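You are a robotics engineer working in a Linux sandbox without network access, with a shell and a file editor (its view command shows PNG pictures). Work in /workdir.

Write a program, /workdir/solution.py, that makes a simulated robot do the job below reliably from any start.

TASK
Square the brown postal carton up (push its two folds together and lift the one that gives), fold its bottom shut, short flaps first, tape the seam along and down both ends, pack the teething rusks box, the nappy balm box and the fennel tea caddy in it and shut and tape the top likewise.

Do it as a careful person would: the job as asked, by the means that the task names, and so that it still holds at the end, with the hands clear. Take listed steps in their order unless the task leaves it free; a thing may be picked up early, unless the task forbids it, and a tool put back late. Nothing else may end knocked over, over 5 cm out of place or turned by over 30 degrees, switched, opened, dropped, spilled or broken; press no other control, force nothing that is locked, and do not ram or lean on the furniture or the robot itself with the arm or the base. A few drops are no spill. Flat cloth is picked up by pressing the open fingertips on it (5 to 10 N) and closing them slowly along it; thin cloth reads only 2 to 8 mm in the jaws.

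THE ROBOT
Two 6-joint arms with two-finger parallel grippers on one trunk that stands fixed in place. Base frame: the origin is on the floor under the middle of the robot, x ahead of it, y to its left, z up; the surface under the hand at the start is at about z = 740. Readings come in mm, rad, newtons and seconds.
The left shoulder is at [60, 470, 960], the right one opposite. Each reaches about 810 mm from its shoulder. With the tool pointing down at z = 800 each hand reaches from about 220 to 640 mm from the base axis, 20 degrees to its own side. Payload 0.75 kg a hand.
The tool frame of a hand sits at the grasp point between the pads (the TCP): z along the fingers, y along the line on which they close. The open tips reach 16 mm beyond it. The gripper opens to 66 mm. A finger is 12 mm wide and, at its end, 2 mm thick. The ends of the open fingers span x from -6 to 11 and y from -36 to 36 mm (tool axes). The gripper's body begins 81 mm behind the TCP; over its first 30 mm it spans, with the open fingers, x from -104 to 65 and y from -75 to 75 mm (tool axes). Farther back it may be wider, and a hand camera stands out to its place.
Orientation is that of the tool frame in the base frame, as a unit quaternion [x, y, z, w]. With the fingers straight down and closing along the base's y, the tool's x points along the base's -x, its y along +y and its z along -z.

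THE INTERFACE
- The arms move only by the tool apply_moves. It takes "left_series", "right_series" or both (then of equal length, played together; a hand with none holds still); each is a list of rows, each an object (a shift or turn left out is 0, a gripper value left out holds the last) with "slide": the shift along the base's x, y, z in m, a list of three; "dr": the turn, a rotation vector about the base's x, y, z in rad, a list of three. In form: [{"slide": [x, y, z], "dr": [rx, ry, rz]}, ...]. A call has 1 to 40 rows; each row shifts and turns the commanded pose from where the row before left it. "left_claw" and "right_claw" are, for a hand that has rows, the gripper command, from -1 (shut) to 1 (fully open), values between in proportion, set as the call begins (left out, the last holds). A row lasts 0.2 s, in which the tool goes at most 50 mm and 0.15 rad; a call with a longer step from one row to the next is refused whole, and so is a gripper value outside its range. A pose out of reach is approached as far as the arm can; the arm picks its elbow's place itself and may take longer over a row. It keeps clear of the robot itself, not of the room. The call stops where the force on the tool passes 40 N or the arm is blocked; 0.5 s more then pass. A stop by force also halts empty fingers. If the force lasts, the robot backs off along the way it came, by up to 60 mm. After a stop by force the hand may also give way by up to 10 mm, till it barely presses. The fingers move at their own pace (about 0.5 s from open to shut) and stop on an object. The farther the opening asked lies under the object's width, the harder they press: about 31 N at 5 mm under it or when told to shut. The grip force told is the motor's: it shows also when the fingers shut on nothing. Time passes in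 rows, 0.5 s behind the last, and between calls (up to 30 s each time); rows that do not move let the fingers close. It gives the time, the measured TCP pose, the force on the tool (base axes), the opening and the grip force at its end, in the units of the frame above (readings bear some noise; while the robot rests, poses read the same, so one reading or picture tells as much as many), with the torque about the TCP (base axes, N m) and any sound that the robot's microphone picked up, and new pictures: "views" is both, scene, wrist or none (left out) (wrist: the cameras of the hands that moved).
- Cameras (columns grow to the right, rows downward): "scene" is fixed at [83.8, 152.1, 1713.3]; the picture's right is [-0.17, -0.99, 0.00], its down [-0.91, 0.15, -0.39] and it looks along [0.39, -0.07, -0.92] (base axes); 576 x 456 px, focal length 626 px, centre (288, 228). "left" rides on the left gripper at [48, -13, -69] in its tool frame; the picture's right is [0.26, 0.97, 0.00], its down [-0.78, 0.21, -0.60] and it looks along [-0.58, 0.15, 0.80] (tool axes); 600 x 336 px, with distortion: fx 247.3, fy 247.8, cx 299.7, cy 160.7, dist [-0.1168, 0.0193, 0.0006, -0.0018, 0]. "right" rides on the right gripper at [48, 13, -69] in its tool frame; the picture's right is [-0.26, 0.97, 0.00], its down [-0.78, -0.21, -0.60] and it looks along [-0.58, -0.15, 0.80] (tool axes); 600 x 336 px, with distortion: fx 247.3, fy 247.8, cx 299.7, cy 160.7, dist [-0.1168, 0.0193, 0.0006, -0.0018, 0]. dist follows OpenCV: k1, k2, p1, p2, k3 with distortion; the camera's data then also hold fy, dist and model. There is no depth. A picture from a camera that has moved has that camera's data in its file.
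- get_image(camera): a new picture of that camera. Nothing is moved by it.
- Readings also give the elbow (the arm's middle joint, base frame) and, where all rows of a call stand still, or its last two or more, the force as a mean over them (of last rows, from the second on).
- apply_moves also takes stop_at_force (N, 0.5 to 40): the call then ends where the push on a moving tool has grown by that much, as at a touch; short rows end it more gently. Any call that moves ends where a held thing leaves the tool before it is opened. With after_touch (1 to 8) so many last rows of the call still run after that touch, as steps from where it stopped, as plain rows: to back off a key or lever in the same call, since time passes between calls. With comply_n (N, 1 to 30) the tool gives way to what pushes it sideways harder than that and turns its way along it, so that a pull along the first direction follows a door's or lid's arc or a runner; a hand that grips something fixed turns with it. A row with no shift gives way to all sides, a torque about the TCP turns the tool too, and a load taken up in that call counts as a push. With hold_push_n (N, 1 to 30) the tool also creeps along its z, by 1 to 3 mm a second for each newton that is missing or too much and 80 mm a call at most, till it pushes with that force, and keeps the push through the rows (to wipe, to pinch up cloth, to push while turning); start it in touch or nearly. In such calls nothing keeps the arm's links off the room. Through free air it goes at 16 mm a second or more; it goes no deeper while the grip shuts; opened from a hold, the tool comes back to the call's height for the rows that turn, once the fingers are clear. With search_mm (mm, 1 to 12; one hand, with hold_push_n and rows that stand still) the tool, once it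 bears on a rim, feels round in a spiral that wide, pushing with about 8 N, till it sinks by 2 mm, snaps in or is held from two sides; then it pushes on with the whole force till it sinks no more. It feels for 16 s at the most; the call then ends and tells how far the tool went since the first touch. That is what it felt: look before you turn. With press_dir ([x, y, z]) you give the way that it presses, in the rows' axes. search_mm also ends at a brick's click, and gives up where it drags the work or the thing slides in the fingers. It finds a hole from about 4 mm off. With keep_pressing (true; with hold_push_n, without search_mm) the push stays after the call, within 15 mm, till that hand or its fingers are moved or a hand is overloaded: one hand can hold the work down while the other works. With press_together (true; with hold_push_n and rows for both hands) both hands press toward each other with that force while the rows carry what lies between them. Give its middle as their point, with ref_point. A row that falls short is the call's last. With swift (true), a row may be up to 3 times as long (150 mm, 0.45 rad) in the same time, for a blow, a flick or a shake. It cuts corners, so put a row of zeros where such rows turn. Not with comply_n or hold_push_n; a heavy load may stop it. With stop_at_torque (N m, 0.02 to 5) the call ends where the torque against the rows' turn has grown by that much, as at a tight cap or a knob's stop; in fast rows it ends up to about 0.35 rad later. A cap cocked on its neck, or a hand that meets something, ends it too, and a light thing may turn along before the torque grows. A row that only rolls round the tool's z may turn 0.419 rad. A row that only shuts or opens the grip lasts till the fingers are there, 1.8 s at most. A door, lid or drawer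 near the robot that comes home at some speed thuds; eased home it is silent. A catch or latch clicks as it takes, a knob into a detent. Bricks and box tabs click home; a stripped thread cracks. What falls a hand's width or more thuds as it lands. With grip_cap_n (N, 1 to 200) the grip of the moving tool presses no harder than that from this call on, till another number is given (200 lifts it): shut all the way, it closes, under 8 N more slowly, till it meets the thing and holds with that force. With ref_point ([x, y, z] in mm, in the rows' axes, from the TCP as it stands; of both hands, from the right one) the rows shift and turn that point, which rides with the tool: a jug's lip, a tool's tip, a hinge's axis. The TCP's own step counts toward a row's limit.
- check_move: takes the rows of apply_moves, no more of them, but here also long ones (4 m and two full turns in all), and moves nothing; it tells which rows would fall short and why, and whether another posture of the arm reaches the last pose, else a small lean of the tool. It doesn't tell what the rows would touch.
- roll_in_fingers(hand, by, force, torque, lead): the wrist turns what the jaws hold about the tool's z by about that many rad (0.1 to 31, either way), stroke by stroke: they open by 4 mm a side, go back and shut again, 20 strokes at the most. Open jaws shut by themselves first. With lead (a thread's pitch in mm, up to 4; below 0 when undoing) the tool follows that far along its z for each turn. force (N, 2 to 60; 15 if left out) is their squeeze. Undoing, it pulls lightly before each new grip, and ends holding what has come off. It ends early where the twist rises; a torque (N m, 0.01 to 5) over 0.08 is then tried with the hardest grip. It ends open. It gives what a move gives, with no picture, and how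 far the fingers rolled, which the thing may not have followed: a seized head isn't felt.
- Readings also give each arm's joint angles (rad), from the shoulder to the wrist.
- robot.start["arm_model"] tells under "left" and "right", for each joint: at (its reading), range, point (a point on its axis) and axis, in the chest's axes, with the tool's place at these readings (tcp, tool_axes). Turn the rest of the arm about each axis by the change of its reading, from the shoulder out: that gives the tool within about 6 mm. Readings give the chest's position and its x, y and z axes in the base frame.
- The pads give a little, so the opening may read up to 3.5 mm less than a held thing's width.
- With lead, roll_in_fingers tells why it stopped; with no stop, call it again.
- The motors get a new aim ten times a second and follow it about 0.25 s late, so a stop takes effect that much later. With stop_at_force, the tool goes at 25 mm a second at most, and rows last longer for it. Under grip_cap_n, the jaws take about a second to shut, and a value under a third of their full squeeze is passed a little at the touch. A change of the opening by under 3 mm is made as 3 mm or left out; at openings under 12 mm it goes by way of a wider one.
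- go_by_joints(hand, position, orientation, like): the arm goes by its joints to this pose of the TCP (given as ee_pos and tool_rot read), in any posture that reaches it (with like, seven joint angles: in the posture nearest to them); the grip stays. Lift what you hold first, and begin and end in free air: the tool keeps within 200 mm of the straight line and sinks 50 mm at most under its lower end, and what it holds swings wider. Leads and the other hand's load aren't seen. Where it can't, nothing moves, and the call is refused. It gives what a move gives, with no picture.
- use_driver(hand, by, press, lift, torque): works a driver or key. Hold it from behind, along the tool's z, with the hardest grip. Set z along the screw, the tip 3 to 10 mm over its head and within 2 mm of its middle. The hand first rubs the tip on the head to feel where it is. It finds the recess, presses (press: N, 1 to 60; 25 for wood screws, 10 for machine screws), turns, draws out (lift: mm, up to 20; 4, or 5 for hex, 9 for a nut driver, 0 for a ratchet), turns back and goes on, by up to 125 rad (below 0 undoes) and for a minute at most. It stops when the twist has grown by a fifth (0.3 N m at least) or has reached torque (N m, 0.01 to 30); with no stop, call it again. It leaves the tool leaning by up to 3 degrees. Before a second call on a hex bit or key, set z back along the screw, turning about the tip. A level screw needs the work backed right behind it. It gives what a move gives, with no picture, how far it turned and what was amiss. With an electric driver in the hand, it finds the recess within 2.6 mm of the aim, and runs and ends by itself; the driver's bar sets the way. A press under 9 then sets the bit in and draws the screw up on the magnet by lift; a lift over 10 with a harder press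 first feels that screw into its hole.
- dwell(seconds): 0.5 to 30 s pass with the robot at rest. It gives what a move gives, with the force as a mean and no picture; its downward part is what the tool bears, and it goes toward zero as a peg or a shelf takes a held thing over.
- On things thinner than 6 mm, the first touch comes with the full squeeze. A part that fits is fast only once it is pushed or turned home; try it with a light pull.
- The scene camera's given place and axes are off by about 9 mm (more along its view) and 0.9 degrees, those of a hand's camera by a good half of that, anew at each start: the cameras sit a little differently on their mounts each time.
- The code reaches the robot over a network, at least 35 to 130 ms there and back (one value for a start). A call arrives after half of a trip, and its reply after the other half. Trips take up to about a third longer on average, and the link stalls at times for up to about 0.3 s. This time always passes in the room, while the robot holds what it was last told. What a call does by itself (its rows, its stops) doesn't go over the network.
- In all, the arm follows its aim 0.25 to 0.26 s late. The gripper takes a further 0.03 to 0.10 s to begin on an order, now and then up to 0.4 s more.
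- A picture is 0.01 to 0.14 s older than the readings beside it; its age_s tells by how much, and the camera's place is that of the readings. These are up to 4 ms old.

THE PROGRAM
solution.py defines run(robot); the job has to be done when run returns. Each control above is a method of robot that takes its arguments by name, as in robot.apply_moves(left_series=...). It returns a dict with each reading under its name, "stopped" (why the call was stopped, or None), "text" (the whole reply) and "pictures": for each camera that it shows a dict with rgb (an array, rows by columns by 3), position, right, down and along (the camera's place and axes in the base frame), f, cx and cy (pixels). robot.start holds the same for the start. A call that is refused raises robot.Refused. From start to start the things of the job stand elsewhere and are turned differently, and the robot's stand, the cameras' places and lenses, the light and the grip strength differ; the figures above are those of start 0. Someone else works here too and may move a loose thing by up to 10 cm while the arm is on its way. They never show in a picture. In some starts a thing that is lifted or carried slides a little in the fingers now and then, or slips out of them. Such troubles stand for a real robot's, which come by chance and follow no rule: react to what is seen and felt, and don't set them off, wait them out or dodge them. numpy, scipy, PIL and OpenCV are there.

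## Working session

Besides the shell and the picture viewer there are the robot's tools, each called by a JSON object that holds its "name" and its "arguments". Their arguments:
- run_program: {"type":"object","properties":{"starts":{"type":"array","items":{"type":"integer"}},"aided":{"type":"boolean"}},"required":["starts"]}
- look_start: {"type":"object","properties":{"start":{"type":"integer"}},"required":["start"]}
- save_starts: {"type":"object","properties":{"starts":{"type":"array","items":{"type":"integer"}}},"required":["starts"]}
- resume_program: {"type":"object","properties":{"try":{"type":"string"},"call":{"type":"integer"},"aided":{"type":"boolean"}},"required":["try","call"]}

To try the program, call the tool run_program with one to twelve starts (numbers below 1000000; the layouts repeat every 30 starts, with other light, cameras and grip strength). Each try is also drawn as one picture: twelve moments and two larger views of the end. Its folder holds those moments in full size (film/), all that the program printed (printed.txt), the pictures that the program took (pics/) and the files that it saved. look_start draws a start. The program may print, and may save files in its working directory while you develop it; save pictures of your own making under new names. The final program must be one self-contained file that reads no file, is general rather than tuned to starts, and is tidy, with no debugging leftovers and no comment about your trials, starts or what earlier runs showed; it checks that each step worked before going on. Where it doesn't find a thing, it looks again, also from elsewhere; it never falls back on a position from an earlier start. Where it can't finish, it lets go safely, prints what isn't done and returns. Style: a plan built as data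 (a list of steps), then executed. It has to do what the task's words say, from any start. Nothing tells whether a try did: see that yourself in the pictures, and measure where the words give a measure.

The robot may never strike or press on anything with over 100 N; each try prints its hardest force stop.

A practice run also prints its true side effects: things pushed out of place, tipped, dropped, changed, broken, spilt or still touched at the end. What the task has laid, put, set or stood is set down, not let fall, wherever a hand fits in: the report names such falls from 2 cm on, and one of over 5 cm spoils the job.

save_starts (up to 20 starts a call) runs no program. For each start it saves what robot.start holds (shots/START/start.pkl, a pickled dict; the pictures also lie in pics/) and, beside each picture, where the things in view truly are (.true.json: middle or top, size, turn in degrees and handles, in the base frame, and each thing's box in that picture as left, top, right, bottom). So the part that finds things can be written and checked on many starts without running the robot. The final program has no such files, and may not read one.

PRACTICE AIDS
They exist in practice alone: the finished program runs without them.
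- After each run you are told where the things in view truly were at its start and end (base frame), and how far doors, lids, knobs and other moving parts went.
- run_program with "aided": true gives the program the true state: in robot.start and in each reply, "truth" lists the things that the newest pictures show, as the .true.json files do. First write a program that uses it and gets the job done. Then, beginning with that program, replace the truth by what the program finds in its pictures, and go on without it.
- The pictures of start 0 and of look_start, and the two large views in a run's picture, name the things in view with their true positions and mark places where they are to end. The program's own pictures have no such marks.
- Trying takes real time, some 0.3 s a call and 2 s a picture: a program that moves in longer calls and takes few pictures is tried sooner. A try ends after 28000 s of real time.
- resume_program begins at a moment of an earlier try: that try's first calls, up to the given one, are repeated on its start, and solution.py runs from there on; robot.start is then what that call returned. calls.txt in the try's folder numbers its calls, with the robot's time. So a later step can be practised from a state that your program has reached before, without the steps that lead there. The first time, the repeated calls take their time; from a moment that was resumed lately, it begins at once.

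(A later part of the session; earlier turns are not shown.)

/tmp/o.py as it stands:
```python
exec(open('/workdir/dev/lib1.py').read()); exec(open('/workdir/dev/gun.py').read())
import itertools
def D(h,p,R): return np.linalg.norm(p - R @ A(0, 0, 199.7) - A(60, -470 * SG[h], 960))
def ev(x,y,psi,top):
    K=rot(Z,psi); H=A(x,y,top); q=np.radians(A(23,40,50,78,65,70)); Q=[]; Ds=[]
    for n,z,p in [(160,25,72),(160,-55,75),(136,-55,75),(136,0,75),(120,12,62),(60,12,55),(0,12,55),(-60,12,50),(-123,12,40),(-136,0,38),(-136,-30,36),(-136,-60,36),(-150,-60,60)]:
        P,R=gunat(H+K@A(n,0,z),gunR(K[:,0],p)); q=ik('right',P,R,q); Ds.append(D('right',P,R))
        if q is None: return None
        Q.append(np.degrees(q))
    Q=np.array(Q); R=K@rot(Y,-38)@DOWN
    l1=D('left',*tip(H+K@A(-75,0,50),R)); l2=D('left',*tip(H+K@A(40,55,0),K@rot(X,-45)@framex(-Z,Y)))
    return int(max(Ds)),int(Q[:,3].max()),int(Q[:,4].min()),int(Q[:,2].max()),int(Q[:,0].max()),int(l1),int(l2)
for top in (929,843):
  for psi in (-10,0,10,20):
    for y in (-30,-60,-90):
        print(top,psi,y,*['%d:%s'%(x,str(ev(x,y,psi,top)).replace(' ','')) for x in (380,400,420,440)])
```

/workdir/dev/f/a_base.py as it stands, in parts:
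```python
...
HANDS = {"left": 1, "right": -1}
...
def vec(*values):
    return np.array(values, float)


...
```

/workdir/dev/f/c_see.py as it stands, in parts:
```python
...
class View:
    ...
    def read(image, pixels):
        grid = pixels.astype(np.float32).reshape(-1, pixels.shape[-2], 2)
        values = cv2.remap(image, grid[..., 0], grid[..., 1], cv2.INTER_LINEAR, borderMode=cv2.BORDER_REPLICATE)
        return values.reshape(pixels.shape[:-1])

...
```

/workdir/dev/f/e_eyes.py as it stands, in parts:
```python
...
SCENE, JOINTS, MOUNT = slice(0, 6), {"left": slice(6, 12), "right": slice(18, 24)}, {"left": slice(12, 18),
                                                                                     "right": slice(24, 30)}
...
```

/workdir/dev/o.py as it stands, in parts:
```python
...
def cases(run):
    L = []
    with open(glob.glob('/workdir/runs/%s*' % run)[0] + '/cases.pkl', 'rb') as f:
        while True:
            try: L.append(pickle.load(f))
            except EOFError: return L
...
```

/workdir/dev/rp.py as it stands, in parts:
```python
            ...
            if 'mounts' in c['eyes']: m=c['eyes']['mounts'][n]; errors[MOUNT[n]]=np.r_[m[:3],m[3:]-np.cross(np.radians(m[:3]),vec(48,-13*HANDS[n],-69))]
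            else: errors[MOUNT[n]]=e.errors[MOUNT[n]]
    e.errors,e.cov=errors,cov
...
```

{"name": "run_program", "arguments": {"starts": [30,37,42,43,49,35], "aided": true}}

```text
start 30: the program ran to its end; ended at 981 s after 554 calls; force stops 0; side effects: none; picture: runs/080_start30/film.png
truly, at the start (base frame, mm): brown postal carton middle [447.0, 34.0, 742.0], turned -96.0 degrees; teething rusks box middle [491.0, 326.0, 779.0], turned -80.0 degrees; brown postal carton inside top [403.0, 39.0, 828.0], turned -96.0 degrees; nappy balm box middle [319.0, 297.0, 761.0], turned -76.0 degrees; fennel tea caddy middle [405.0, 312.0, 780.0], turned -80.0 degrees; brown postal carton back bottom flap middle [337.0, -125.0, 752.0], turned to 0.0 degrees (shut 90.0, open 0.0); brown postal carton front bottom flap middle [354.0, 44.0, 742.0], turned to 0.0 degrees (shut 90.0, open 0.0); brown postal carton left bottom flap middle [361.0, 78.0, 749.0], turned to 0.0 degrees (shut 90.0, open 0.0); brown postal carton back wall middle [430.0, -135.0, 752.0], turned to 178.0 degrees (shut 90.0, open 0.0); brown postal carton left wall middle [451.0, 69.0, 749.0], turned to 2.0 degrees (shut 90.0, open 0.0); brown postal carton back top flap middle [524.0, -144.0, 752.0], turned to 0.0 degrees (shut 90.0, open 0.0); brown postal carton front top flap middle [541.0, 25.0, 742.0], turned to 0.0 degrees (shut 90.0, open 0.0); brown postal carton left top flap middle [540.0, 61.0, 749.0], turned to 0.0 degrees (shut 90.0, open 0.0); cream goods tray middle [407.0, 312.0, 747.0], turned -80.0 degrees; red tape gun middle [412.0, -336.0, 769.0], turned 5.0 degrees; postal carton leaflet middle [751.0, 47.0, 873.0], turned -89.0 degrees
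truly, at the end (base frame, mm): brown postal carton middle [365.0, 19.0, 792.0], turned 13.0 degrees; red tape gun middle [417.0, -334.0, 769.0], turned 3.0 degrees; cream goods tray middle [407.0, 312.0, 747.0], turned -80.0 degrees; brown postal carton back wall middle [406.0, -150.0, 792.0], turned to 90.4 degrees (shut 90.0, open 0.0); brown postal carton back top flap middle [396.0, -108.0, 843.0], turned to 90.0 degrees (shut 90.0, open 0.0); brown postal carton left top flap middle [309.0, -84.0, 839.0], turned to 90.0 degrees (shut 90.0, open 0.0); brown postal carton left wall middle [267.0, -94.0, 792.0], turned to 89.6 degrees (shut 90.0, open 0.0); brown postal carton front top flap middle [375.0, -23.0, 843.0], turned to 90.3 degrees (shut 90.0, open 0.0); brown postal carton right top flap middle [463.0, -48.0, 835.0], turned to 96.1 degrees (shut 90.0, open 0.0); brown postal carton right wall middle [505.0, -38.0, 792.0], turned to 89.6 degrees (shut 90.0, open 0.0)
truly, parts that move: brown postal carton back bottom flap turns from 90 (shut) to 0 (open) degrees: 0 at the start, -32.4 to 90.9 on the way, 90.1 at the end; brown postal carton front bottom flap turns from 90 (shut) to 0 (open) degrees: 0 at the start, -32.3 to 91 on the way, 90.1 at the end; brown postal carton left bottom flap turns from 90 (shut) to 0 (open) degrees: 0 at the start, -1.2 to 157.9 on the way, 89.8 at the end; brown postal carton back wall turns from 90 (shut) to 0 (open) degrees: 178 at the start, 45 to 178 on the way, 90.4 at the end; brown postal carton left wall turns from 90 (shut) to 0 (open) degrees: 2 at the start, 2 to 135 on the way, 89.6 at the end; brown postal carton back top flap turns from 90 (shut) to 0 (open) degrees: 0 at the start, -52.3 to 90.5 on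 the way, 90 at the end; brown postal carton front top flap turns from 90 (shut) to 0 (open) degrees: 0 at the start, -50.5 to 90.3 on the way, 90.3 at the end; brown postal carton left top flap turns from 90 (shut) to 0 (open) degrees: 0 at the start, 0 to 93.7 on the way, 90 at the end

start 37: the program ran to its end; ended at 57 s after 45 calls; force stops 0; side effects: parcel is still touched; parcel right is still touched; parcel left is still touched; picture: runs/080_start37/film.png
truly, at the start (base frame, mm): brown postal carton middle [397.0, 63.0, 742.0], turned -88.0 degrees; teething rusks box middle [491.0, 322.0, 779.0], turned -88.0 degrees; brown postal carton inside top [353.0, 61.0, 828.0], turned -88.0 degrees; nappy balm box middle [316.0, 317.0, 761.0], turned -84.0 degrees; fennel tea caddy middle [404.0, 319.0, 780.0], turned -88.0 degrees; brown postal carton front bottom flap middle [303.0, 59.0, 742.0], turned to 0.0 degrees (shut 90.0, open 0.0); brown postal carton back wall middle [403.0, -107.0, 752.0], turned to 178.0 degrees (shut 90.0, open 0.0); brown postal carton back bottom flap middle [310.0, -110.0, 752.0], turned to 0.0 degrees (shut 90.0, open 0.0); brown postal carton left bottom flap middle [306.0, 95.0, 749.0], turned to 0.0 degrees (shut 90.0, open 0.0); brown postal carton left wall middle [396.0, 98.0, 749.0], turned to 2.0 degrees (shut 90.0, open 0.0); brown postal carton front top flap middle [491.0, 66.0, 742.0], turned to 0.0 degrees (shut 90.0, open 0.0); brown postal carton back top flap middle [497.0, -104.0, 752.0], turned to 0.0 degrees (shut 90.0, open 0.0); brown postal carton left top flap middle [486.0, 101.0, 749.0], turned to 0.0 degrees (shut 90.0, open 0.0); cream goods tray middle [406.0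, 319.0, 747.0], turned -88.0 degrees
truly, at the end (base frame, mm): brown postal carton middle [327.0, 44.0, 768.0], turned -90.0 degrees; teething rusks box middle [491.0, 322.0, 779.0], turned -88.0 degrees; brown postal carton inside top [282.0, 63.0, 852.0], turned -90.0 degrees; nappy balm box middle [316.0, 317.0, 761.0], turned -84.0 degrees; fennel tea caddy middle [404.0, 319.0, 780.0], turned -88.0 degrees; brown postal carton left wall middle [327.0, 80.0, 767.0], turned to 2.1 degrees (shut 90.0, open 0.0); brown postal carton right wall middle [327.0, -156.0, 816.0], turned to 2.1 degrees (shut 90.0, open 0.0); brown postal carton left bottom flap middle [237.0, 80.0, 767.0], turned to 0.0 degrees (shut 90.0, open 0.0); brown postal carton right bottom flap middle [237.0, -156.0, 816.0], turned to 0.0 degrees (shut 90.0, open 0.0); brown postal carton back wall middle [327.0, -120.0, 815.0], turned to 178.0 degrees (shut 90.0, open 0.0); brown postal carton left top flap middle [417.0, 80.0, 767.0], turned to 0.0 degrees (shut 90.0, open 0.0); brown postal carton front bottom flap middle [233.0, 44.0, 768.0], turned to 0.1 degrees (shut 90.0, open 0.0); brown postal carton back bottom flap middle [234.0, -120.0, 815.0], turned to 0.0 degrees (shut 90.0, open 0.0); brown postal carton back top flap middle [421.0, -119.0, 815.0], turned to 0.0 degrees (shut 90.0, open 0.0); brown postal carton front top flap middle [421.0, 44.0, 768.0], turned to 0.0 degrees (shut 90.0, open 0.0); cream goods tray middle [406.0, 319.0, 747.0], turned -88.0 degrees
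truly, parts that move: brown postal carton front bottom flap turns from 90 (shut) to 0 (open) degrees: 0 at the start, 0 to 0.1 on the way, 0.1 at the end; brown postal carton back wall turns from 90 (shut) to 0 (open) degrees: 178 at the start, 178 to 178 on the way, 178 at the end; brown postal carton back bottom flap turns from 90 (shut) to 0 (open) degrees: 0 at the start, 0 to 0 on the way, 0 at the end; brown postal carton left bottom flap turns from 90 (shut) to 0 (open) degrees: 0 at the start, 0 to 0 on the way, 0 at the end; brown postal carton left wall turns from 90 (shut) to 0 (open) degrees: 2 at the start, 2 to 2.1 on the way, 2.1 at the end; brown postal carton front top flap turns from 90 (shut) to 0 (open) degrees: 0 at the start, 0 to 0 on the way, 0 at the end; brown postal carton back top flap turns from 90 (shut) to 0 (open) degrees: 0 at the start, 0 to 0 on the way, 0 at the end; brown postal carton left top flap turns from 90 (shut) to 0 (open) degrees: 0 at the start, 0 to 0 on the way, 0 at the end

start 42: the program ran to its end; ended at 1023 s after 548 calls; force stops 0; side effects: none; picture: runs/080_start42/film.png
truly, at the start (base frame, mm): brown postal carton middle [459.0, 12.0, 742.0], turned -97.0 degrees; teething rusks box middle [496.0, 339.0, 779.0], turned -68.0 degrees; brown postal carton inside top [415.0, 18.0, 828.0], turned -97.0 degrees; nappy balm box middle [334.0, 275.0, 761.0], turned -64.0 degrees; fennel tea caddy middle [416.0, 307.0, 780.0], turned -68.0 degrees; brown postal carton front bottom flap middle [366.0, 23.0, 742.0], turned to 0.0 degrees (shut 90.0, open 0.0); brown postal carton left bottom flap middle [374.0, 58.0, 749.0], turned to 0.0 degrees (shut 90.0, open 0.0); brown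 postal carton back bottom flap middle [346.0, -145.0, 752.0], turned to 0.0 degrees (shut 90.0, open 0.0); brown postal carton left wall middle [463.0, 47.0, 749.0], turned to 2.0 degrees (shut 90.0, open 0.0); brown postal carton back wall middle [439.0, -156.0, 752.0], turned to 178.0 degrees (shut 90.0, open 0.0); cream goods tray middle [417.0, 308.0, 747.0], turned -68.0 degrees; brown postal carton left top flap middle [553.0, 36.0, 749.0], turned to 0.0 degrees (shut 90.0, open 0.0); brown postal carton front top flap middle [552.0, 1.0, 742.0], turned to 0.0 degrees (shut 90.0, open 0.0); brown postal carton back top flap middle [532.0, -168.0, 752.0], turned to 0.0 degrees (shut 90.0, open 0.0)
truly, at the end (base frame, mm): brown postal carton middle [357.0, 16.0, 792.0], turned 12.0 degrees; red tape gun middle [409.0, -385.0, 769.0], turned 11.0 degrees; brown postal carton front top flap middle [367.0, -26.0, 843.0], turned to 90.3 degrees (shut 90.0, open 0.0); brown postal carton left top flap middle [301.0, -84.0, 839.0], turned to 90.0 degrees (shut 90.0, open 0.0); brown postal carton right top flap middle [455.0, -52.0, 835.0], turned to 95.9 degrees (shut 90.0, open 0.0); brown postal carton back top flap middle [389.0, -110.0, 843.0], turned to 90.0 degrees (shut 90.0, open 0.0); brown postal carton left wall middle [259.0, -95.0, 792.0], turned to 88.7 degrees (shut 90.0, open 0.0); brown postal carton back wall middle [398.0, -153.0, 792.0], turned to 91.3 degrees (shut 90.0, open 0.0); brown postal carton right wall middle [497.0, -42.0, 792.0], turned to 88.7 degrees (shut 90.0, open 0.0); cream goods tray middle [417.0, 308.0, 747.0], turned -68.0 degrees; brown postal carton back bottom flap middle [389.0, -110.0, 742.0], turned to 90.0 degrees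 (shut 90.0, open 0.0); postal carton leaflet middle [742.0, 74.0, 873.0], turned -85.0 degrees
truly, parts that move: brown postal carton front bottom flap turns from 90 (shut) to 0 (open) degrees: 0 at the start, -32.1 to 90.6 on the way, 90.1 at the end; brown postal carton left bottom flap turns from 90 (shut) to 0 (open) degrees: 0 at the start, -0.7 to 156.9 on the way, 89.8 at the end; brown postal carton back bottom flap turns from 90 (shut) to 0 (open) degrees: 0 at the start, -32.8 to 90.7 on the way, 90 at the end; brown postal carton left wall turns from 90 (shut) to 0 (open) degrees: 2 at the start, 2 to 131 on the way, 88.7 at the end; brown postal carton back wall turns from 90 (shut) to 0 (open) degrees: 178 at the start, 49 to 178 on the way, 91.3 at the end; brown postal carton left top flap turns from 90 (shut) to 0 (open) degrees: 0 at the start, -1.7 to 92.9 on the way, 90 at the end; brown postal carton front top flap turns from 90 (shut) to 0 (open) degrees: 0 at the start, -52.6 to 90.3 on the way, 90.3 at the end; brown postal carton back top flap turns from 90 (shut) to 0 (open) degrees: 0 at the start, -51.7 to 90.4 on the way, 90 at the end

start 43: the program ran to its end; ended at 57 s after 45 calls; force stops 0; side effects: parcel left is still touched; picture: runs/080_start43/film.png
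truly, at the start (base frame, mm): teething rusks box middle [510.0, 250.0, 779.0], turned -99.0 degrees; brown postal carton inside top [309.0, -3.0, 828.0], turned -85.0 degrees; nappy balm box middle [337.0, 277.0, 761.0], turned -95.0 degrees; fennel tea caddy middle [424.0, 264.0, 780.0], turned -99.0 degrees; brown postal carton left wall middle [350.0, 36.0, 749.0], turned to 2.0 degrees (shut 90.0, open 0.0); cream goods tray middle [426.0, 263.0, 747.0], turned -99.0 degrees; brown postal carton left bottom flap middle [261.0, 28.0, 749.0], turned to 0.0 degrees (shut 90.0, open 0.0); brown postal carton front bottom flap middle [260.0, -8.0, 742.0], turned to 0.0 degrees (shut 90.0, open 0.0); brown postal carton left top flap middle [440.0, 44.0, 749.0], turned to 0.0 degrees (shut 90.0, open 0.0); brown postal carton front top flap middle [447.0, 9.0, 742.0], turned to 0.0 degrees (shut 90.0, open 0.0); brown postal carton back wall middle [368.0, -169.0, 752.0], turned to 178.0 degrees (shut 90.0, open 0.0); brown postal carton back bottom flap middle [275.0, -177.0, 752.0], turned to 0.0 degrees (shut 90.0, open 0.0); brown postal carton back top flap middle [462.0, -160.0, 752.0], turned to 0.0 degrees (shut 90.0, open 0.0); red tape gun middle [358.0, -369.0, 769.0], turned 15.0 degrees
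truly, at the end (base frame, mm): brown postal carton middle [303.0, 24.0, 742.0], turned -89.0 degrees; teething rusks box middle [510.0, 250.0, 779.0], turned -99.0 degrees; brown postal carton inside top [259.0, 23.0, 829.0], turned -89.0 degrees; nappy balm box middle [337.0, 277.0, 761.0], turned -95.0 degrees; fennel tea caddy middle [424.0, 264.0, 780.0], turned -99.0 degrees; brown postal carton left wall middle [303.0, 59.0, 749.0], turned to 2.0 degrees (shut 90.0, open 0.0); brown postal carton left bottom flap middle [213.0, 57.0, 748.0], turned to 0.3 degrees (shut 90.0, open 0.0); brown postal carton left top flap middle [392.0, 60.0, 749.0], turned to 0.0 degrees (shut 90.0, open 0.0); brown postal carton back wall middle [306.0, -146.0, 752.0], turned to 178.0 degrees (shut 90.0, open 0.0); brown postal carton front bottom flap middle [209.0, 22.0, 742.0], turned to 0.1 degrees (shut 90.0, open 0.0); brown postal carton front top flap middle [397.0, 25.0, 742.0], turned to 0.0 degrees (shut 90.0, open 0.0); brown postal carton back bottom flap middle [212.0, -148.0, 751.0], turned to 0.4 degrees (shut 90.0, open 0.0); brown postal carton back top flap middle [400.0, -145.0, 751.0], turned to 0.1 degrees (shut 90.0, open 0.0); cream goods tray middle [426.0, 263.0, 747.0], turned -99.0 degrees; red tape gun middle [358.0, -369.0, 769.0], turned 15.0 degrees
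truly, parts that move: brown postal carton left wall turns from 90 (shut) to 0 (open) degrees: 2 at the start, 2 to 8.6 on the way, 2 at the end; brown postal carton left bottom flap turns from 90 (shut) to 0 (open) degrees: 0 at the start, 0 to 0.5 on the way, 0.3 at the end; brown postal carton front bottom flap turns from 90 (shut) to 0 (open) degrees: 0 at the start, 0 to 0.1 on the way, 0.1 at the end; brown postal carton left top flap turns from 90 (shut) to 0 (open) degrees: 0 at the start, 0 to 0 on the way, 0 at the end; brown postal carton front top flap turns from 90 (shut) to 0 (open) degrees: 0 at the start, 0 to 0 on the way, 0 at the end; brown postal carton back wall turns from 90 (shut) to 0 (open) degrees: 178 at the start, 171.4 to 178 on the way, 178 at the end; brown postal carton back bottom flap turns from 90 (shut) to 0 (open) degrees: 0 at the start, 0 to 3 on the way, 0.4 at the end; brown postal carton back top flap turns from 90 (shut) to 0 (open) degrees: 0 at the start, 0 to 0.1 on the way, 0.1 at the end

start 49: the program ran to its end; ended at 1015 s after 557 calls; force stops 0; side effects: none; picture: runs/080_start49/film.png
truly, at the start (base frame, mm): brown postal carton middle [368.0, 42.0, 742.0], turned -70.0 degrees; teething rusks box middle [489.0, 304.0, 779.0], turned -82.0 degrees; brown postal carton inside top [326.0, 27.0, 828.0], turned -70.0 degrees; nappy balm box middle [316.0, 279.0, 761.0], turned -78.0 degrees; fennel tea caddy middle [403.0, 291.0, 780.0], turned -82.0 degrees; cream goods tray middle [405.0, 292.0, 747.0], turned -82.0 degrees; brown postal carton left bottom flap middle [272.0, 45.0, 749.0], turned to 0.0 degrees (shut 90.0, open 0.0); brown postal carton front bottom flap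 middle [280.0, 10.0, 742.0], turned to 0.0 degrees (shut 90.0, open 0.0); brown postal carton left wall middle [357.0, 75.0, 749.0], turned to 2.0 degrees (shut 90.0, open 0.0); brown postal carton back bottom flap middle [337.0, -150.0, 752.0], turned to 0.0 degrees (shut 90.0, open 0.0); brown postal carton back wall middle [425.0, -118.0, 752.0], turned to 178.0 degrees (shut 90.0, open 0.0); brown postal carton left top flap middle [441.0, 105.0, 749.0], turned to 0.0 degrees (shut 90.0, open 0.0); brown postal carton front top flap middle [457.0, 73.0, 742.0], turned to 0.0 degrees (shut 90.0, open 0.0); brown postal carton back top flap middle [514.0, -87.0, 752.0], turned to 0.0 degrees (shut 90.0, open 0.0)
truly, at the end (base frame, mm): brown postal carton middle [361.0, 16.0, 792.0], turned 12.0 degrees; cream goods tray middle [405.0, 292.0, 747.0], turned -82.0 degrees; brown postal carton back wall middle [400.0, -153.0, 792.0], turned to 91.1 degrees (shut 90.0, open 0.0); brown postal carton back top flap middle [391.0, -111.0, 843.0], turned to 90.0 degrees (shut 90.0, open 0.0); brown postal carton left top flap middle [303.0, -85.0, 839.0], turned to 90.0 degrees (shut 90.0, open 0.0); red tape gun middle [514.0, -358.0, 769.0], turned -15.0 degrees; brown postal carton left wall middle [261.0, -94.0, 792.0], turned to 88.9 degrees (shut 90.0, open 0.0); brown postal carton front top flap middle [370.0, -26.0, 843.0], turned to 90.3 degrees (shut 90.0, open 0.0); brown postal carton right top flap middle [458.0, -53.0, 835.0], turned to 95.2 degrees (shut 90.0, open 0.0); brown postal carton right wall middle [500.0, -43.0, 792.0], turned to 88.9 degrees (shut 90.0, open 0.0)
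truly, parts that move: brown postal carton left bottom flap turns from 90 (shut) to 0 (open) degrees: 0 at the start, -0.6 to 157.5 on the way, 89.8 at the end; brown postal carton front bottom flap turns from 90 (shut) to 0 (open) degrees: 0 at the start, -31.6 to 90.7 on the way, 90 at the end; brown postal carton left wall turns from 90 (shut) to 0 (open) degrees: 2 at the start, 2 to 135 on the way, 88.9 at the end; brown postal carton back bottom flap turns from 90 (shut) to 0 (open) degrees: 0 at the start, -33 to 90.6 on the way, 90 at the end; brown postal carton back wall turns from 90 (shut) to 0 (open) degrees: 178 at the start, 45 to 178 on the way, 91.1 at the end; brown postal carton left top flap turns from 90 (shut) to 0 (open) degrees: 0 at the start, -0.2 to 92.9 on the way, 90 at the end; brown postal carton front top flap turns from 90 (shut) to 0 (open) degrees: 0 at the start, -52.9 to 90.3 on the way, 90.3 at the end; brown postal carton back top flap turns from 90 (shut) to 0 (open) degrees: 0 at the start, -51 to 90.5 on the way, 90 at the end

start 35: the program ran to its end; ended at 982 s after 540 calls; force stops 0; side effects: parcel front top is still touched; parcel gun is still touched; picture: runs/080_start35/film.png
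truly, at the start (base frame, mm): brown postal carton middle [446.0, 0.0, 742.0], turned -89.0 degrees; teething rusks box middle [556.0, 310.0, 779.0], turned -95.0 degrees; brown postal carton inside top [401.0, -1.0, 828.0], turned -89.0 degrees; nappy balm box middle [382.0, 325.0, 761.0], turned -91.0 degrees; fennel tea caddy middle [469.0, 317.0, 780.0], turned -95.0 degrees; brown postal carton front bottom flap middle [352.0, -2.0, 742.0], turned to 0.0 degrees (shut 90.0, open 0.0); brown postal carton left bottom flap middle [355.0, 33.0, 749.0], turned to 0.0 degrees (shut 90.0, open 0.0); brown postal carton left wall middle [445.0, 35.0, 749.0], turned to 2.0 degrees (shut 90.0, open 0.0); brown postal carton back bottom flap middle [356.0, -172.0, 752.0], turned to 0.0 degrees (shut 90.0, open 0.0); brown postal carton back wall middle [450.0, -170.0, 752.0], turned to 178.0 degrees (shut 90.0, open 0.0); cream goods tray middle [471.0, 317.0, 747.0], turned -95.0 degrees; brown postal carton left top flap middle [535.0, 38.0, 749.0], turned to 0.0 degrees (shut 90.0, open 0.0); brown postal carton front top flap middle [540.0, 3.0, 742.0], turned to 0.0 degrees (shut 90.0, open 0.0); brown postal carton back top flap middle [544.0, -167.0, 752.0], turned to 0.0 degrees (shut 90.0, open 0.0)
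truly, at the end (base frame, mm): brown postal carton middle [367.0, 14.0, 792.0], turned 13.0 degrees; brown postal carton front top flap middle [377.0, -28.0, 843.0], turned to 90.3 degrees (shut 90.0, open 0.0); red tape gun middle [169.0, -124.0, 944.0], turned 9.0 degrees; brown postal carton left top flap middle [312.0, -87.0, 839.0], turned to 90.0 degrees (shut 90.0, open 0.0); brown postal carton right top flap middle [466.0, -53.0, 836.0], turned to 94.5 degrees (shut 90.0, open 0.0); brown postal carton back top flap middle [402.0, -112.0, 843.0], turned to 90.1 degrees (shut 90.0, open 0.0); brown postal carton left wall middle [271.0, -98.0, 792.0], turned to 88.0 degrees (shut 90.0, open 0.0); brown postal carton right wall middle [508.0, -42.0, 792.0], turned to 88.0 degrees (shut 90.0, open 0.0); brown postal carton back wall middle [412.0, -154.0, 792.0], turned to 92.0 degrees (shut 90.0, open 0.0); cream goods tray middle [471.0, 317.0, 747.0], turned -95.0 degrees; postal carton leaflet middle [802.0, -68.0, 873.0], turned -76.0 degrees
truly, parts that move: brown postal carton front bottom flap turns from 90 (shut) to 0 (open) degrees: 0 at the start, -31.2 to 90.4 on the way, 90.1 at the end; brown postal carton left bottom flap turns from 90 (shut) to 0 (open) degrees: 0 at the start, 0 to 156.4 on the way, 89.8 at the end; brown postal carton left wall turns from 90 (shut) to 0 (open) degrees: 2 at the start, 2 to 131.3 on the way, 88 at the end; brown postal carton back bottom flap turns from 90 (shut) to 0 (open) degrees: 0 at the start, -32.7 to 90.5 on the way, 90.1 at the end; brown postal carton back wall turns from 90 (shut) to 0 (open) degrees: 178 at the start, 48.7 to 178 on the way, 92 at the end; brown postal carton left top flap turns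 from 90 (shut) to 0 (open) degrees: 0 at the start, -1.5 to 94.1 on the way, 90 at the end; brown postal carton front top flap turns from 90 (shut) to 0 (open) degrees: 0 at the start, -50.9 to 90.3 on the way, 90.3 at the end; brown postal carton back top flap turns from 90 (shut) to 0 (open) degrees: 0 at the start, -50.4 to 90.4 on the way, 90.1 at the end
```

```bash
cd /workdir; dev/LS 080; for s in 37 43; do tail -5 runs/080_start$s/log.txt | cut -c1-120; awk '$1>=31' runs/080_start$s/moves.txt | cut -c1-80; done; tail -12 runs/080_start35/log.txt | cut -c1-120
```

```text
## 080_start30
END
## 080_start35
2 square_up: 60 STOP stopped in row 13 (right hand): the held thing left the tool; the commanded pose is now th
20 tape_seam: TROUBLE the tape gun isn't to be seen in the hand
20 tape_seam: FAILED SystemError('halt') [('run', 1791), ('run', 1644), ('action', 1785)]
## 080_start37
2 square_up: TROUBLE the fold didn't lift
2 square_up: FAILED SystemError('halt') [('run', 1791), ('run', 1644), ('action', 1785)]
## 080_start42
2 square_up: 61 STOP stopped in row 9 (right hand): the held thing left the tool; the commanded pose is now the
20 tape_seam: TROUBLE the tape doesn't hold the flaps down
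20 tape_seam: FAILED SystemError('halt') [('run', 1791), ('run', 1644), ('action', 1785)]
## 080_start43
2 square_up: TROUBLE the fold didn't lift
2 square_up: FAILED SystemError('halt') [('run', 1791), ('run', 1644), ('action', 1785)]
## 080_start49
END
===== 2 square_up call 24 t27
29 carton 3 lying [321 24 -90 2 0 0 0 0] err [-0.8 -2.4 0.2] [0 0 0 0 0] 0.6s
45 carton 1 lying [327 44 -90 2 0 0 0 0] err [1.5 -4.2 1.1] [0 0 0 0 0] 0.4s
TROUBLE the fold didn't lift
FAILED SystemError('halt') [('run', 1791), ('run', 1644), ('action', 1785)]
31 l [305 157 750] e[0.4 0.2 1.5] 0.4 F[2 0 4] w6.0
31 r [305 -283 747] e[-1.3 -0.8 -0.4] 0.4 F[-1 1 5] w0.0
32 l [305 157 747] e[0. 0.6 0.7] 0.3 F[0 1 4] w6.0
32 r [304 -284 744] e[-1.6 -1.2 -1. ] 0.4 F[-2 -2 5] w0.0
33 l [304 158 744] e[-0.8 1.1 0.1] 0.5 F[-2 2 4] w6.0
33 r [304 -283 742] e[-1.7 -0.8 -0.6] 0.4 F[-2 -2 5] w0.0
34 l [304 158 744] e[-0.6 1. 2.3] 0.2 F[-4 5 11] w6.2
34 r [305 -283 742] e[-1.4 -0.9 1.6] 0.4 F[-10 -9 20] w0.0
35 l [304 157 744] e[-0.5 0.8 4.7] 0.3 F[-8 10 21] w6.5
36 l [304 158 743] e[-0.4 0.8 -0.1] 0.3 F[5 -5 7] w5.2
36 r [305 -283 750] e[-0.9 1.5 -0.5] 0.3 F[6 4 -9] w0.0
37 r [304 -275 751] e[-1.7 1. 0.3] 0.4 F[-3 -2 5] w0.0
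38 r [304 -263 749] e[-1.8 -0.1 -1.3] 0.4 F[-5 -4 4] w0.0
39 r [303 -259 749] e[-2.5 -0. -1.2] 0.4 F[-5 -3 4] w0.0
40 r [304 -255 749] e[-1.8 -0.8 -1.3] 0.4 F[-5 -5 4] w0.0
41 r [306 -255 748] e[-0.3 -4.1 -2.1] 0.8 F[-6 -8 5] w0.0
42 l [304 159 744] e[-0.5 1.7 0. ] 0.4 F[0 8 12] w4.5
42 r [307 -253 750] e[0.6 1.1 -0.4] 0.5 F[2 -8 -5] w0.0
43 l [304 160 743] e[-0.4 2.2 -0.2] 0.3 F[-1 12 20] w3.8
43 r [308 -251 775] e[2.1 0.4 0.8] 1.4 F[1 -18 -5] w0.0
44 l [304 162 743] e[0.2 4.5 -0.5] 0.4 F[0 7 4] w2.7
44 r [317 -240 838] e[10.7 -15.9 -3.5] 2.1 F[-1 -20 -4] w0.0
===== 2 square_up call 25 t27
30 carton 3 lying [302 15 -90 2 0 0 0 0] err [20.1 3.2 0.6] [-4 0 0 0 0] 0.7s
45 carton 1 lying [303 24 -89 2 0 0 0 0] err [19.3 3.9 0.1] [-2 0 0 0 0] 0.4s
TROUBLE the fold didn't lift
FAILED SystemError('halt') [('run', 1791), ('run', 1644), ('action', 1785)]
31 l [306 154 762] e[0.3 1.2 -0.1] 0.4 F[0 0 4] w5.9
31 r [311 -286 761] e[0.5 -0.4 -0.1] 0.4 F[2 0 2] w0.0
32 l [306 153 750] e[-0.1 -0.2 0.6] 0.1 F[0 1 3] w5.9
32 r [309 -286 747] e[-1. -0.5 -0.4] 0.2 F[0 -2 4] w0.0
33 l [306 152 748] e[0.3 -1.2 1.5] 0.3 F[2 -1 4] w5.9
33 r [309 -287 745] e[-1.3 -0.7 -0.5] 0.3 F[-1 -1 4] w0.0
34 l [306 152 745] e[-0.2 -0.7 1.3] 0.2 F[-1 3 8] w6.3
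34 r [308 -287 743] e[-1.8 -0.6 0.2] 0.4 F[-3 -4 9] w0.0
35 l [306 152 745] e[0.1 -0.9 3.6] 0.4 F[-6 8 18] w6.7
35 r [308 -287 743] e[-1.6 -0.7 2.5] 0.3 F[-8 -8 19] w0.0
36 l [305 153 745] e[-0.5 0.8 -0. ] 0.3 F[4 -2 11] w5.2
36 r [309 -288 751] e[-1.4 -0.2 -0.3] 0.4 F[4 3 -7] w0.0
37 r [309 -281 752] e[-1.3 -0.5 0.4] 0.3 F[-6 -2 4] w0.0
38 r [308 -267 749] e[-1.4 -1.2 -2. ] 0.5 F[-5 -4 5] w0.0
39 r [309 -263 750] e[-1.3 -1.4 -1.5] 0.5 F[-5 -2 4] w0.0
40 r [309 -261 750] e[-1.2 -2.4 -1.3] 0.6 F[-6 -5 5] w0.0
41 r [310 -260 749] e[0.4 -5.8 -1.9] 0.9 F[-4 -8 3] w0.0
42 l [305 153 745] e[-0.5 1.3 -0.2] 0.3 F[-6 10 11] w4.1
42 r [311 -259 751] e[1.4 1. -0. ] 0.3 F[7 -5 -8] w0.0
43 l [305 154 745] e[-0.6 1.6 -0.4] 0.2 F[0 12 20] w3.7
43 r [312 -257 776] e[1.9 0.3 1. ] 0.9 F[1 -17 -6] w0.0
44 l [304 149 746] e[-2. -2.9 0.8] 0.2 F[3 -1 -4] w5.9
44 r [307 -225 843] e[-2.9 4.1 0.1] 0.5 F[-1 0 -7] w0.0
496 T [78 11 66] (-1.5, -8) > [91 -2 10] p62 e [0 -3 2] M-0.5 w23 D454 rip
503 T [48 11 66] (-1.5, -8) > [65 -2 10] p61 e [1 -2 2] M-0.5 w24 D425 rip
507 T [18 11 66] (-1.5, -8) > [34 -1 10] p61 e [-1 0 1] M-0.5 w24 D396 rip, rip
511 T [-12 11 66] (-1.5, -8) > [3 -1 10] p61 e [0 -1 1] M-0.5 w24 D369 rip
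515 T [-42 11 66] (-1.5, -8) > [-26 -1 10] p61 e [-1 0 1] M-0.5 w24 D343 rip, rip
519 T [-72 11 66] (-1.5, -8) > [-59 2 10] p61 e [1 -1 1] M-0.5 w24 D316 rip
523 T [-102 11 66] (-1.5, -8) > [-86 2 10] p60 e [0 -2 3] M-0.5 w24 D291 rip, rip
527 T [-128 11 66] (-1.5, -8) > [-113 2 10] p60 e [-1 -2 4] M-0.5 w24 D270 rip
532 T [-143 8 28] > [-145 4 3] p28 e [0 -1 3] M0.3 w22 D146
536 T [-142 -8 28] > [-143 1 -11] p28 e [1 2 5] M0.3 w22 D145
TROUBLE the tape gun isn't to be seen in the hand
FAILED SystemError('halt') [('run', 1791), ('run', 1644), ('action', 1785)]
```

```bash
cd /workdir; for s in 080_start30 080_start42 080_start49 080_start35 079_start37; do n=$(grep -A2 "2 square_up" runs/$s/log.txt | tail -1 | cut -d' ' -f1); echo $s; grep -A2 "2 square_up" runs/$s/log.txt | tail -2| cut -c1-90; awk -v n=$n '$1>=n-5 && $1<n' runs/$s/moves.txt | cut -c1-80; done; sed -i 's/^            if .mounts. in c.*$//; s/            else: errors\[MOUNT/            errors[MOUNT/' dev/rp.py; export OMP_NUM_THREADS=1; python3 dev/rp.py 080_start43 to=50 show=16,27,30,25 v=c | sed 's/  */ /g; s/\[ /[/g'; head -8 runs/080_start43/log.txt
```

```text
080_start30
34 carton 3 lying [325 20 -90 2 0 0 0 0] err [-1.4 0.4 -0.8] [-1 0 0 0 0] 0.7s
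51 carton 1 lying [330 33 -92 35 0 0 0 0] err [-2. 0.9 -0.2] [0 0 0 0 0] 0.4s
46 r [305 -255 750] e[0.1 -3.4 0.7] 0.2 F[-5 -6 4] w0.0
47 r [306 -255 749] e[0.8 -7.4 -0.8] 0.5 F[-6 -9 5] w0.0
48 l [310 158 743] e[-0.3 0.6 0. ] 0.3 F[-6 12 13] w4.9
48 r [306 -254 750] e[1.5 0.3 0.5] 0.5 F[6 -3 0] w0.0
49 l [310 159 742] e[-0.1 1.2 -0.3] 0.1 F[-5 13 17] w4.2
49 r [308 -250 777] e[3.1 1.9 4.1] 1.4 F[-1 -17 -4] w0.0
50 l [313 158 743] e[2.2 0.7 0.1] 0.6 F[0 3 0] w5.3
50 r [307 -226 841] e[1.9 -1.6 -0. ] 0.6 F[0 -5 -7] w0.0
080_start42
29 carton 3 lying [316 23 -90 2 0 0 0 0] err [5.3 0.9 -0.5] [0 0 0 0 0] 0.7s
46 carton 1 lying [322 37 -92 35 0 0 0 0] err [5.3 0.5 -0.3] [0 0 0 0 0] 0.5s
41 r [303 -251 750] e[-1. -3.2 -1.4] 0.4 F[-5 -6 3] w0.0
42 r [304 -251 750] e[0.4 -6.7 -1.5] 0.6 F[-6 -8 5] w0.0
43 l [305 161 743] e[-0.8 1.8 -0.3] 0.5 F[-2 9 10] w4.8
43 r [303 -250 752] e[-1.2 0.5 0.2] 0.8 F[6 -2 -7] w0.0
44 l [305 162 742] e[-0.5 2.5 -0.7] 0.4 F[0 11 20] w3.7
44 r [306 -246 778] e[2.3 1.9 2.9] 1.6 F[-4 -18 -7] w0.0
45 l [308 163 743] e[2.1 3.9 -0.3] 0.1 F[-1 4 -2] w5.1
45 r [305 -221 842] e[1.2 -1.2 -0.7] 0.7 F[0 -4 -7] w0.0
080_start49
32 carton 3 lying [321 17 -91 2 0 0 0 0] err [2.9 2.2 0.1] [1 0 0 0 0] 0.8s
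48 carton 1 lying [327 39 -91 2 0 0 0 0] err [3.3 -2.2 0.4] [22 0 0 0 0] 0.4s
43 r [304 -258 751] e[-0.4 -1.7 -0.8] 0.3 F[-4 -3 4] w0.0
44 r [305 -257 750] e[0.2 -4. -1.8] 0.7 F[-6 -6 5] w0.0
45 l [309 156 744] e[-0.9 1.7 -0.1] 0.3 F[-1 7 7] w4.5
45 r [306 -255 753] e[1.2 1.2 0.5] 0.6 F[1 -6 -8] w0.0
46 l [309 157 744] e[-0.6 2.4 -0.3] 0.2 F[-3 11 16] w3.6
46 r [307 -253 779] e[2.4 0.9 3.4] 1.5 F[-2 -17 -6] w0.0
47 l [312 160 743] e[2. 5.9 -0.6] 0.5 F[-1 10 2] w2.7
47 r [315 -241 841] e[9.8 -14.7 -2.7] 2.0 F[1 -17 -5] w0.0
080_start35
29 carton 3 lying [323 25 -90 2 0 0 0 0] err [-4. -2.7 0.2] [0 0 0 0 0] 0.8s
46 carton 1 lying [323 39 -90 34 0 0 0 0] err [-4.6 -3.3 0.6] [2 0 0 0 0] 0.5s
41 r [305 -253 749] e[0. -3.1 -0.9] 0.7 F[-3 -4 2] w0.0
42 r [306 -252 748] e[1. -5.9 -1.6] 1.0 F[-4 -7 3] w0.0
43 l [302 160 743] e[-0.5 2.2 -0.3] 0.2 F[2 6 6] w3.7
43 r [307 -250 751] e[2.1 1.5 1.1] 0.3 F[6 -3 -6] w0.0
44 l [302 161 743] e[-0.4 2.7 -0.4] 0.4 F[-2 11 14] w3.7
44 r [307 -246 777] e[2.3 2.8 3.1] 1.0 F[-2 -18 -2] w0.0
45 l [304 161 744] e[1. 3. 0.] 0.2 F[-1 6 -2] w5.1
45 r [307 -222 841] e[2.6 -0.6 -0.1] 0.4 F[-1 -4 -7] w0.0
079_start37
30 carton 3 lying [321 21 -90 2 0 0 0 0] err [-1.8 1.4 0. ] [0 0 0 0 0] 0.4s
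47 carton 1 lying [324 35 -91 35 0 0 0 0] err [-2.8 1.8 0.7] [0 0 0 0 0] 0.2s
42 r [304 -256 751] e[-1.7 -0.8 0.4] 0.3 F[-5 -4 4] w0.0
43 r [305 -255 751] e[-0.8 -3.7 0.4] 0.4 F[-6 -6 4] w0.0
44 l [303 160 743] e[-0.2 1.3 -0.3] 0.1 F[-1 9 14] w4.7
44 r [307 -254 752] e[0.6 0.5 1.9] 0.5 F[-1 -9 -5] w0.0
45 l [303 161 743] e[-0.1 1.7 -0.4] 0.3 F[-1 11 19] w4.2
45 r [307 -250 779] e[1.2 1.8 4.6] 1.4 F[0 -17 -5] w0.0
46 l [303 161 743] e[-0.2 1.5 -0.2] 0.3 F[-1 4 2] w4.9
46 r [306 -224 844] e[0.2 -0. 1.8] 0.6 F[0 -5 -6] w0.0
5 survey 1 [30 6 0 1 0 0 0 0]
9 survey 3 [22 3 0 0 0 0 0 0]
14 drag_into 3 [20 4 0 1 0 0 0 0]
25 drag_into 1 [27 2 1 -3 0 0 0 0]
30 square_up 3 [20 3 1 -4 0 0 0 0]
45 square_up 1 [19 4 0 -2 0 0 0 0]
080_start43 miss [] 0.5s dq [-0.1 -0.4 -0.4 -1.1 0.2 -1.2] [-0. -0.6 -0.5 0.6 0.6 -0.2]
 carton rms [21.7 3.3 0.4 2.4 0. 0. 0. 0. ] max [27 4 1 4 0 0 0 0] at [25 45 30 30 9 9 9 9]
===== 0 survey call 0 t0
5 carton 1 lying [353 1 -85 2 0 0 0 0] err [30. 5.6 -0.2] [1 0 0 0 0] 0.3s
9 carton 3 lying [353 1 -85 2 0 0 0 0] err [22. 3.2 0. ] [0 0 0 0 0] 0.7s
===== 1 drag_into_reach call 9 t7
14 carton 3 lying [353 2 -85 2 0 0 0 0] err [19.8 3.8 0.1] [1 0 0 0 0] 0.8s
25 carton 1 lying [302 17 -90 2 0 0 0 0] err [26.5 2.2 0.6] [-3 0 0 0 0] 0.3s
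===== 2 square_up call 25 t27
30 carton 3 lying [302 15 -90 2 0 0 0 0] err [20.1 3.2 0.6] [-4 0 0 0 0] 0.7s
```

View /workdir/pics/a.png

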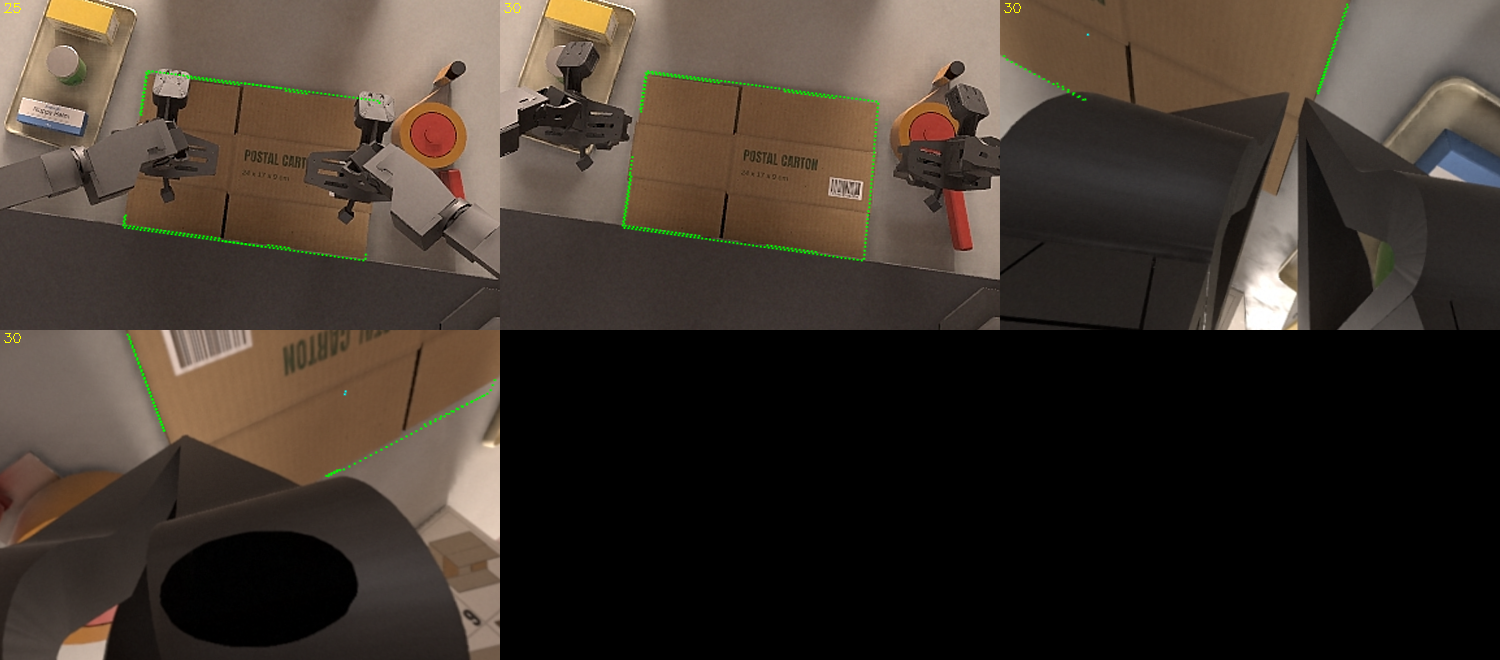

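```bash
cd /workdir; export OMP_NUM_THREADS=1; python3 dev/rp.py 080_start43 to=14 show=9,14 v=c | sed 's/  */ /g; s/\[ /[/g'; cat > dev/t10.py <<'E'
exec(open('/workdir/dev/o.py').read())
for s in (30,37,42,43,49):
    a=cases('079_start%d'%s)[0]['eyes']['mounts']; C=cases('080_start%d'%s); b=C[0]['eyes']['errors']
    print(s,[np.r_[a[n][:3],a[n][3:]-np.cross(np.radians(a[n][:3]),vec(48,-13*HANDS[n],-69))] for n in HANDS],[b[MOUNT[n]] for n in HANDS])
    if s==43: print(C[1]['eyes']['errors'],C[2]['eyes']['errors'])
E
python3 dev/t10.py | sed 's/  */ /g; s/\[ /[/g; s/array//g'
```

```text
5 survey 1 [30 6 0 1 0 0 0 0]
9 survey 3 [22 3 0 0 0 0 0 0]
14 drag_into 3 [20 4 0 1 0 0 0 0]
080_start43 miss [] 0.3s dq [0.1 -0.1 -0.1 -2.1 -0.3 -1.1] [0.1 -0. -0. -0.3 -0.8 -0.1]
 carton rms [20.9 3.5 0.1 0.8 0. 0. 0. 0. ] max [22 4 0 1 0 0 0 0] at [9 14 14 14 9 9 9 9]
30 [([-0.1, 0. , 0.1, 11.3, -0.3, -13.8]), ([-0.1, 0. , 0. , 8.6, 7.5, -8.9])] [([-0. , 0. , 0. , 10.9, -0.5, -13.2]), ([-0. , 0. , 0. , 8.3, 7.6, -8.6])]
37 [([0.1, -0. , -0.1, 1.1, -2.3, -5.1]), ([-0.2, -0.1, 0.1, -5.8, -0.2, 4.4])] [([0. , -0. , -0.1, 1. , -2.2, -5. ]), ([-0.1, -0. , 0.1, -5.8, -0.1, 4.5])]
42 [([0.2, 0. , -0.3, 3. , -1.1, 0.2]), ([-0.2, -0.1, 0.4, -8.5, -2.5, 0.4])] [([0.1, 0. , -0.2, 2.9, -1.4, 0.3]), ([-0.2, -0. , 0.3, -8.7, -2.7, 0.3])]
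43 [([0.2, -0.1, -0.3, -6.1, 4.8, -3.5]), ([-0.1, -0.1, -0. , -5.9, 1.6, 5.2])] [([0.1, -0. , -0.3, -6.2, 4.7, -3.6]), ([-0. , -0. , 0. , -5.8, 1.5, 5.2])]
[0.5 -0. -0. 3.7 5.1 -21. 0. 0. 0. 0. 0. 0. 0.1 -0. -0.3 -6.2 4.7 -3.6 0. 0. 0. 0. 0. 0. -0. -0. 0. -5.8 1.5 5.2] [0.3 0.3 0.1 1.3 4.5 -22.6 -0.1 -0.2 -0.1 -2. -0.4 -1.3 0.1 -0.1 -0.2 -6.2 4.7 -3.7 -0.1 -0.1 -0.1 -0.4 -0.7 -0.1 -0.1 -0.1 0. -5.9 1.5 5.2]
49 [([0.1, 0. , -0.1, 1.5, -3. , 1.2]), ([-0.1, -0.1, 0.1, -6.2, -3.9, -0.8])] [([0.1, 0. , -0.1, 1.3, -2.9, 1.4]), ([-0.1, -0. , 0.1, -6.1, -3.7, -0.3])]
```

View /workdir/pics/a.png

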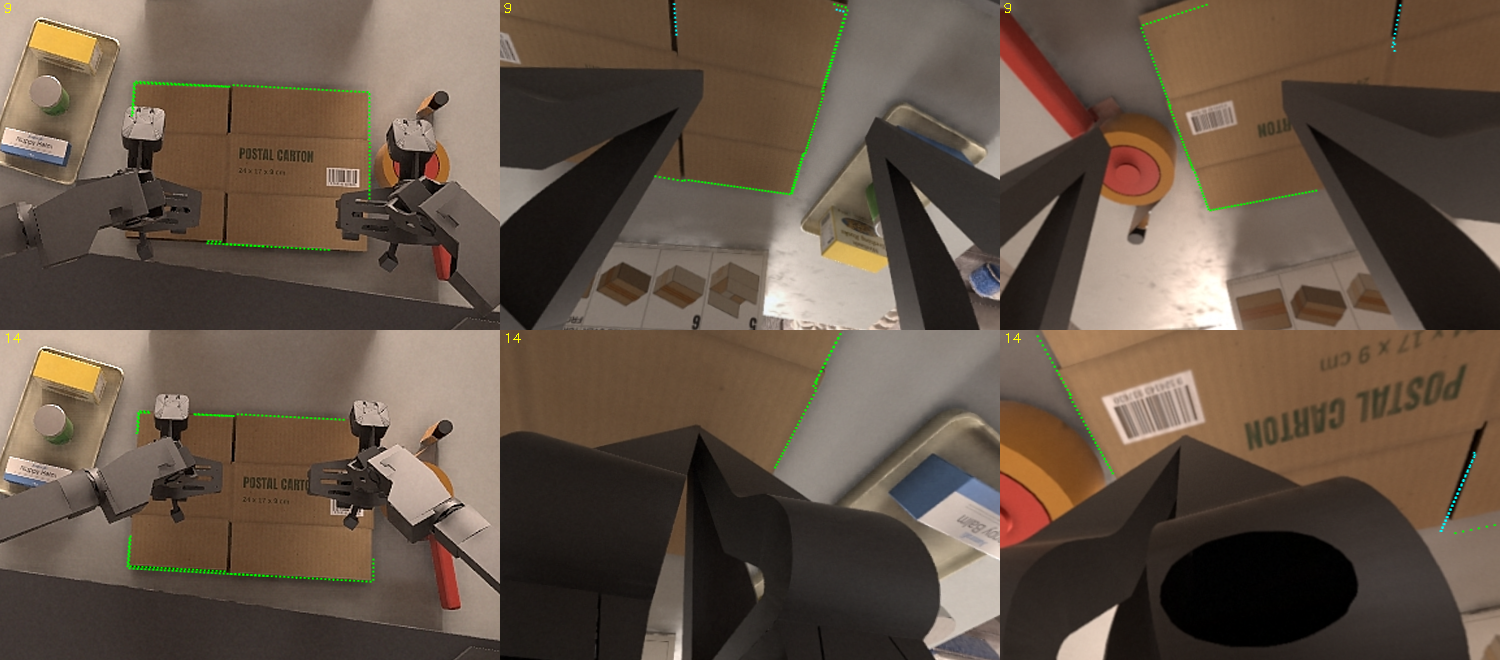

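```bash
cd /workdir; export OMP_NUM_THREADS=1; ls shots | tr '\n' ' '; grep -h "^5 carton" runs/07[5-9]*/log.txt runs/080*/log.txt | sed 's/.*err//' | cut -d']' -f1 | sort -u | tr '\n' ' '; python3 dev/rp.py 080_start35 show=532,536,540,541,539 | sed 's/  */ /g; s/\[ /[/g'
```

```text
0 1 10 11 12 13 14 15 16 17 18 19 2 3 4 5 6 7 8 9  [-12.2 17.8 1.1  [-15. 8.9 0.6  [-15.1 8.9 0.6  [-20.9 2.1 -0.2  [-21.2 -0.4 -0.6  [-4.3 -7.8 0.9  [30. 5.6 -0.2  [4.4 9.2 -0.3  [4.6 11.8 -0.1  [5.2 -19.7 1.   [8.7 8.9 -0.5 080_start35 miss [(540, 'the tape gun')] 0.6s dq [0.2 0.2 -0.2 -0.9 1.2 -0.7] [-0.8 0.1 0. 1.8 1.8 3.6]
 carton rms [5.8 2.5 0.4 0.6 2.7 2.5 2. 1.8] max [9 8 1 2 10 10 5 4] at [326 9 9 46 287 287 138 287]
 thing rms [3. 2.7 0.4] max [5 4 1] at [145 315 439]
 held rms [1.7 1.6 2.2 0.7 0.4 1.1] max [4 3 5 1 1 2] at [182 217 488 190 217 527]
```

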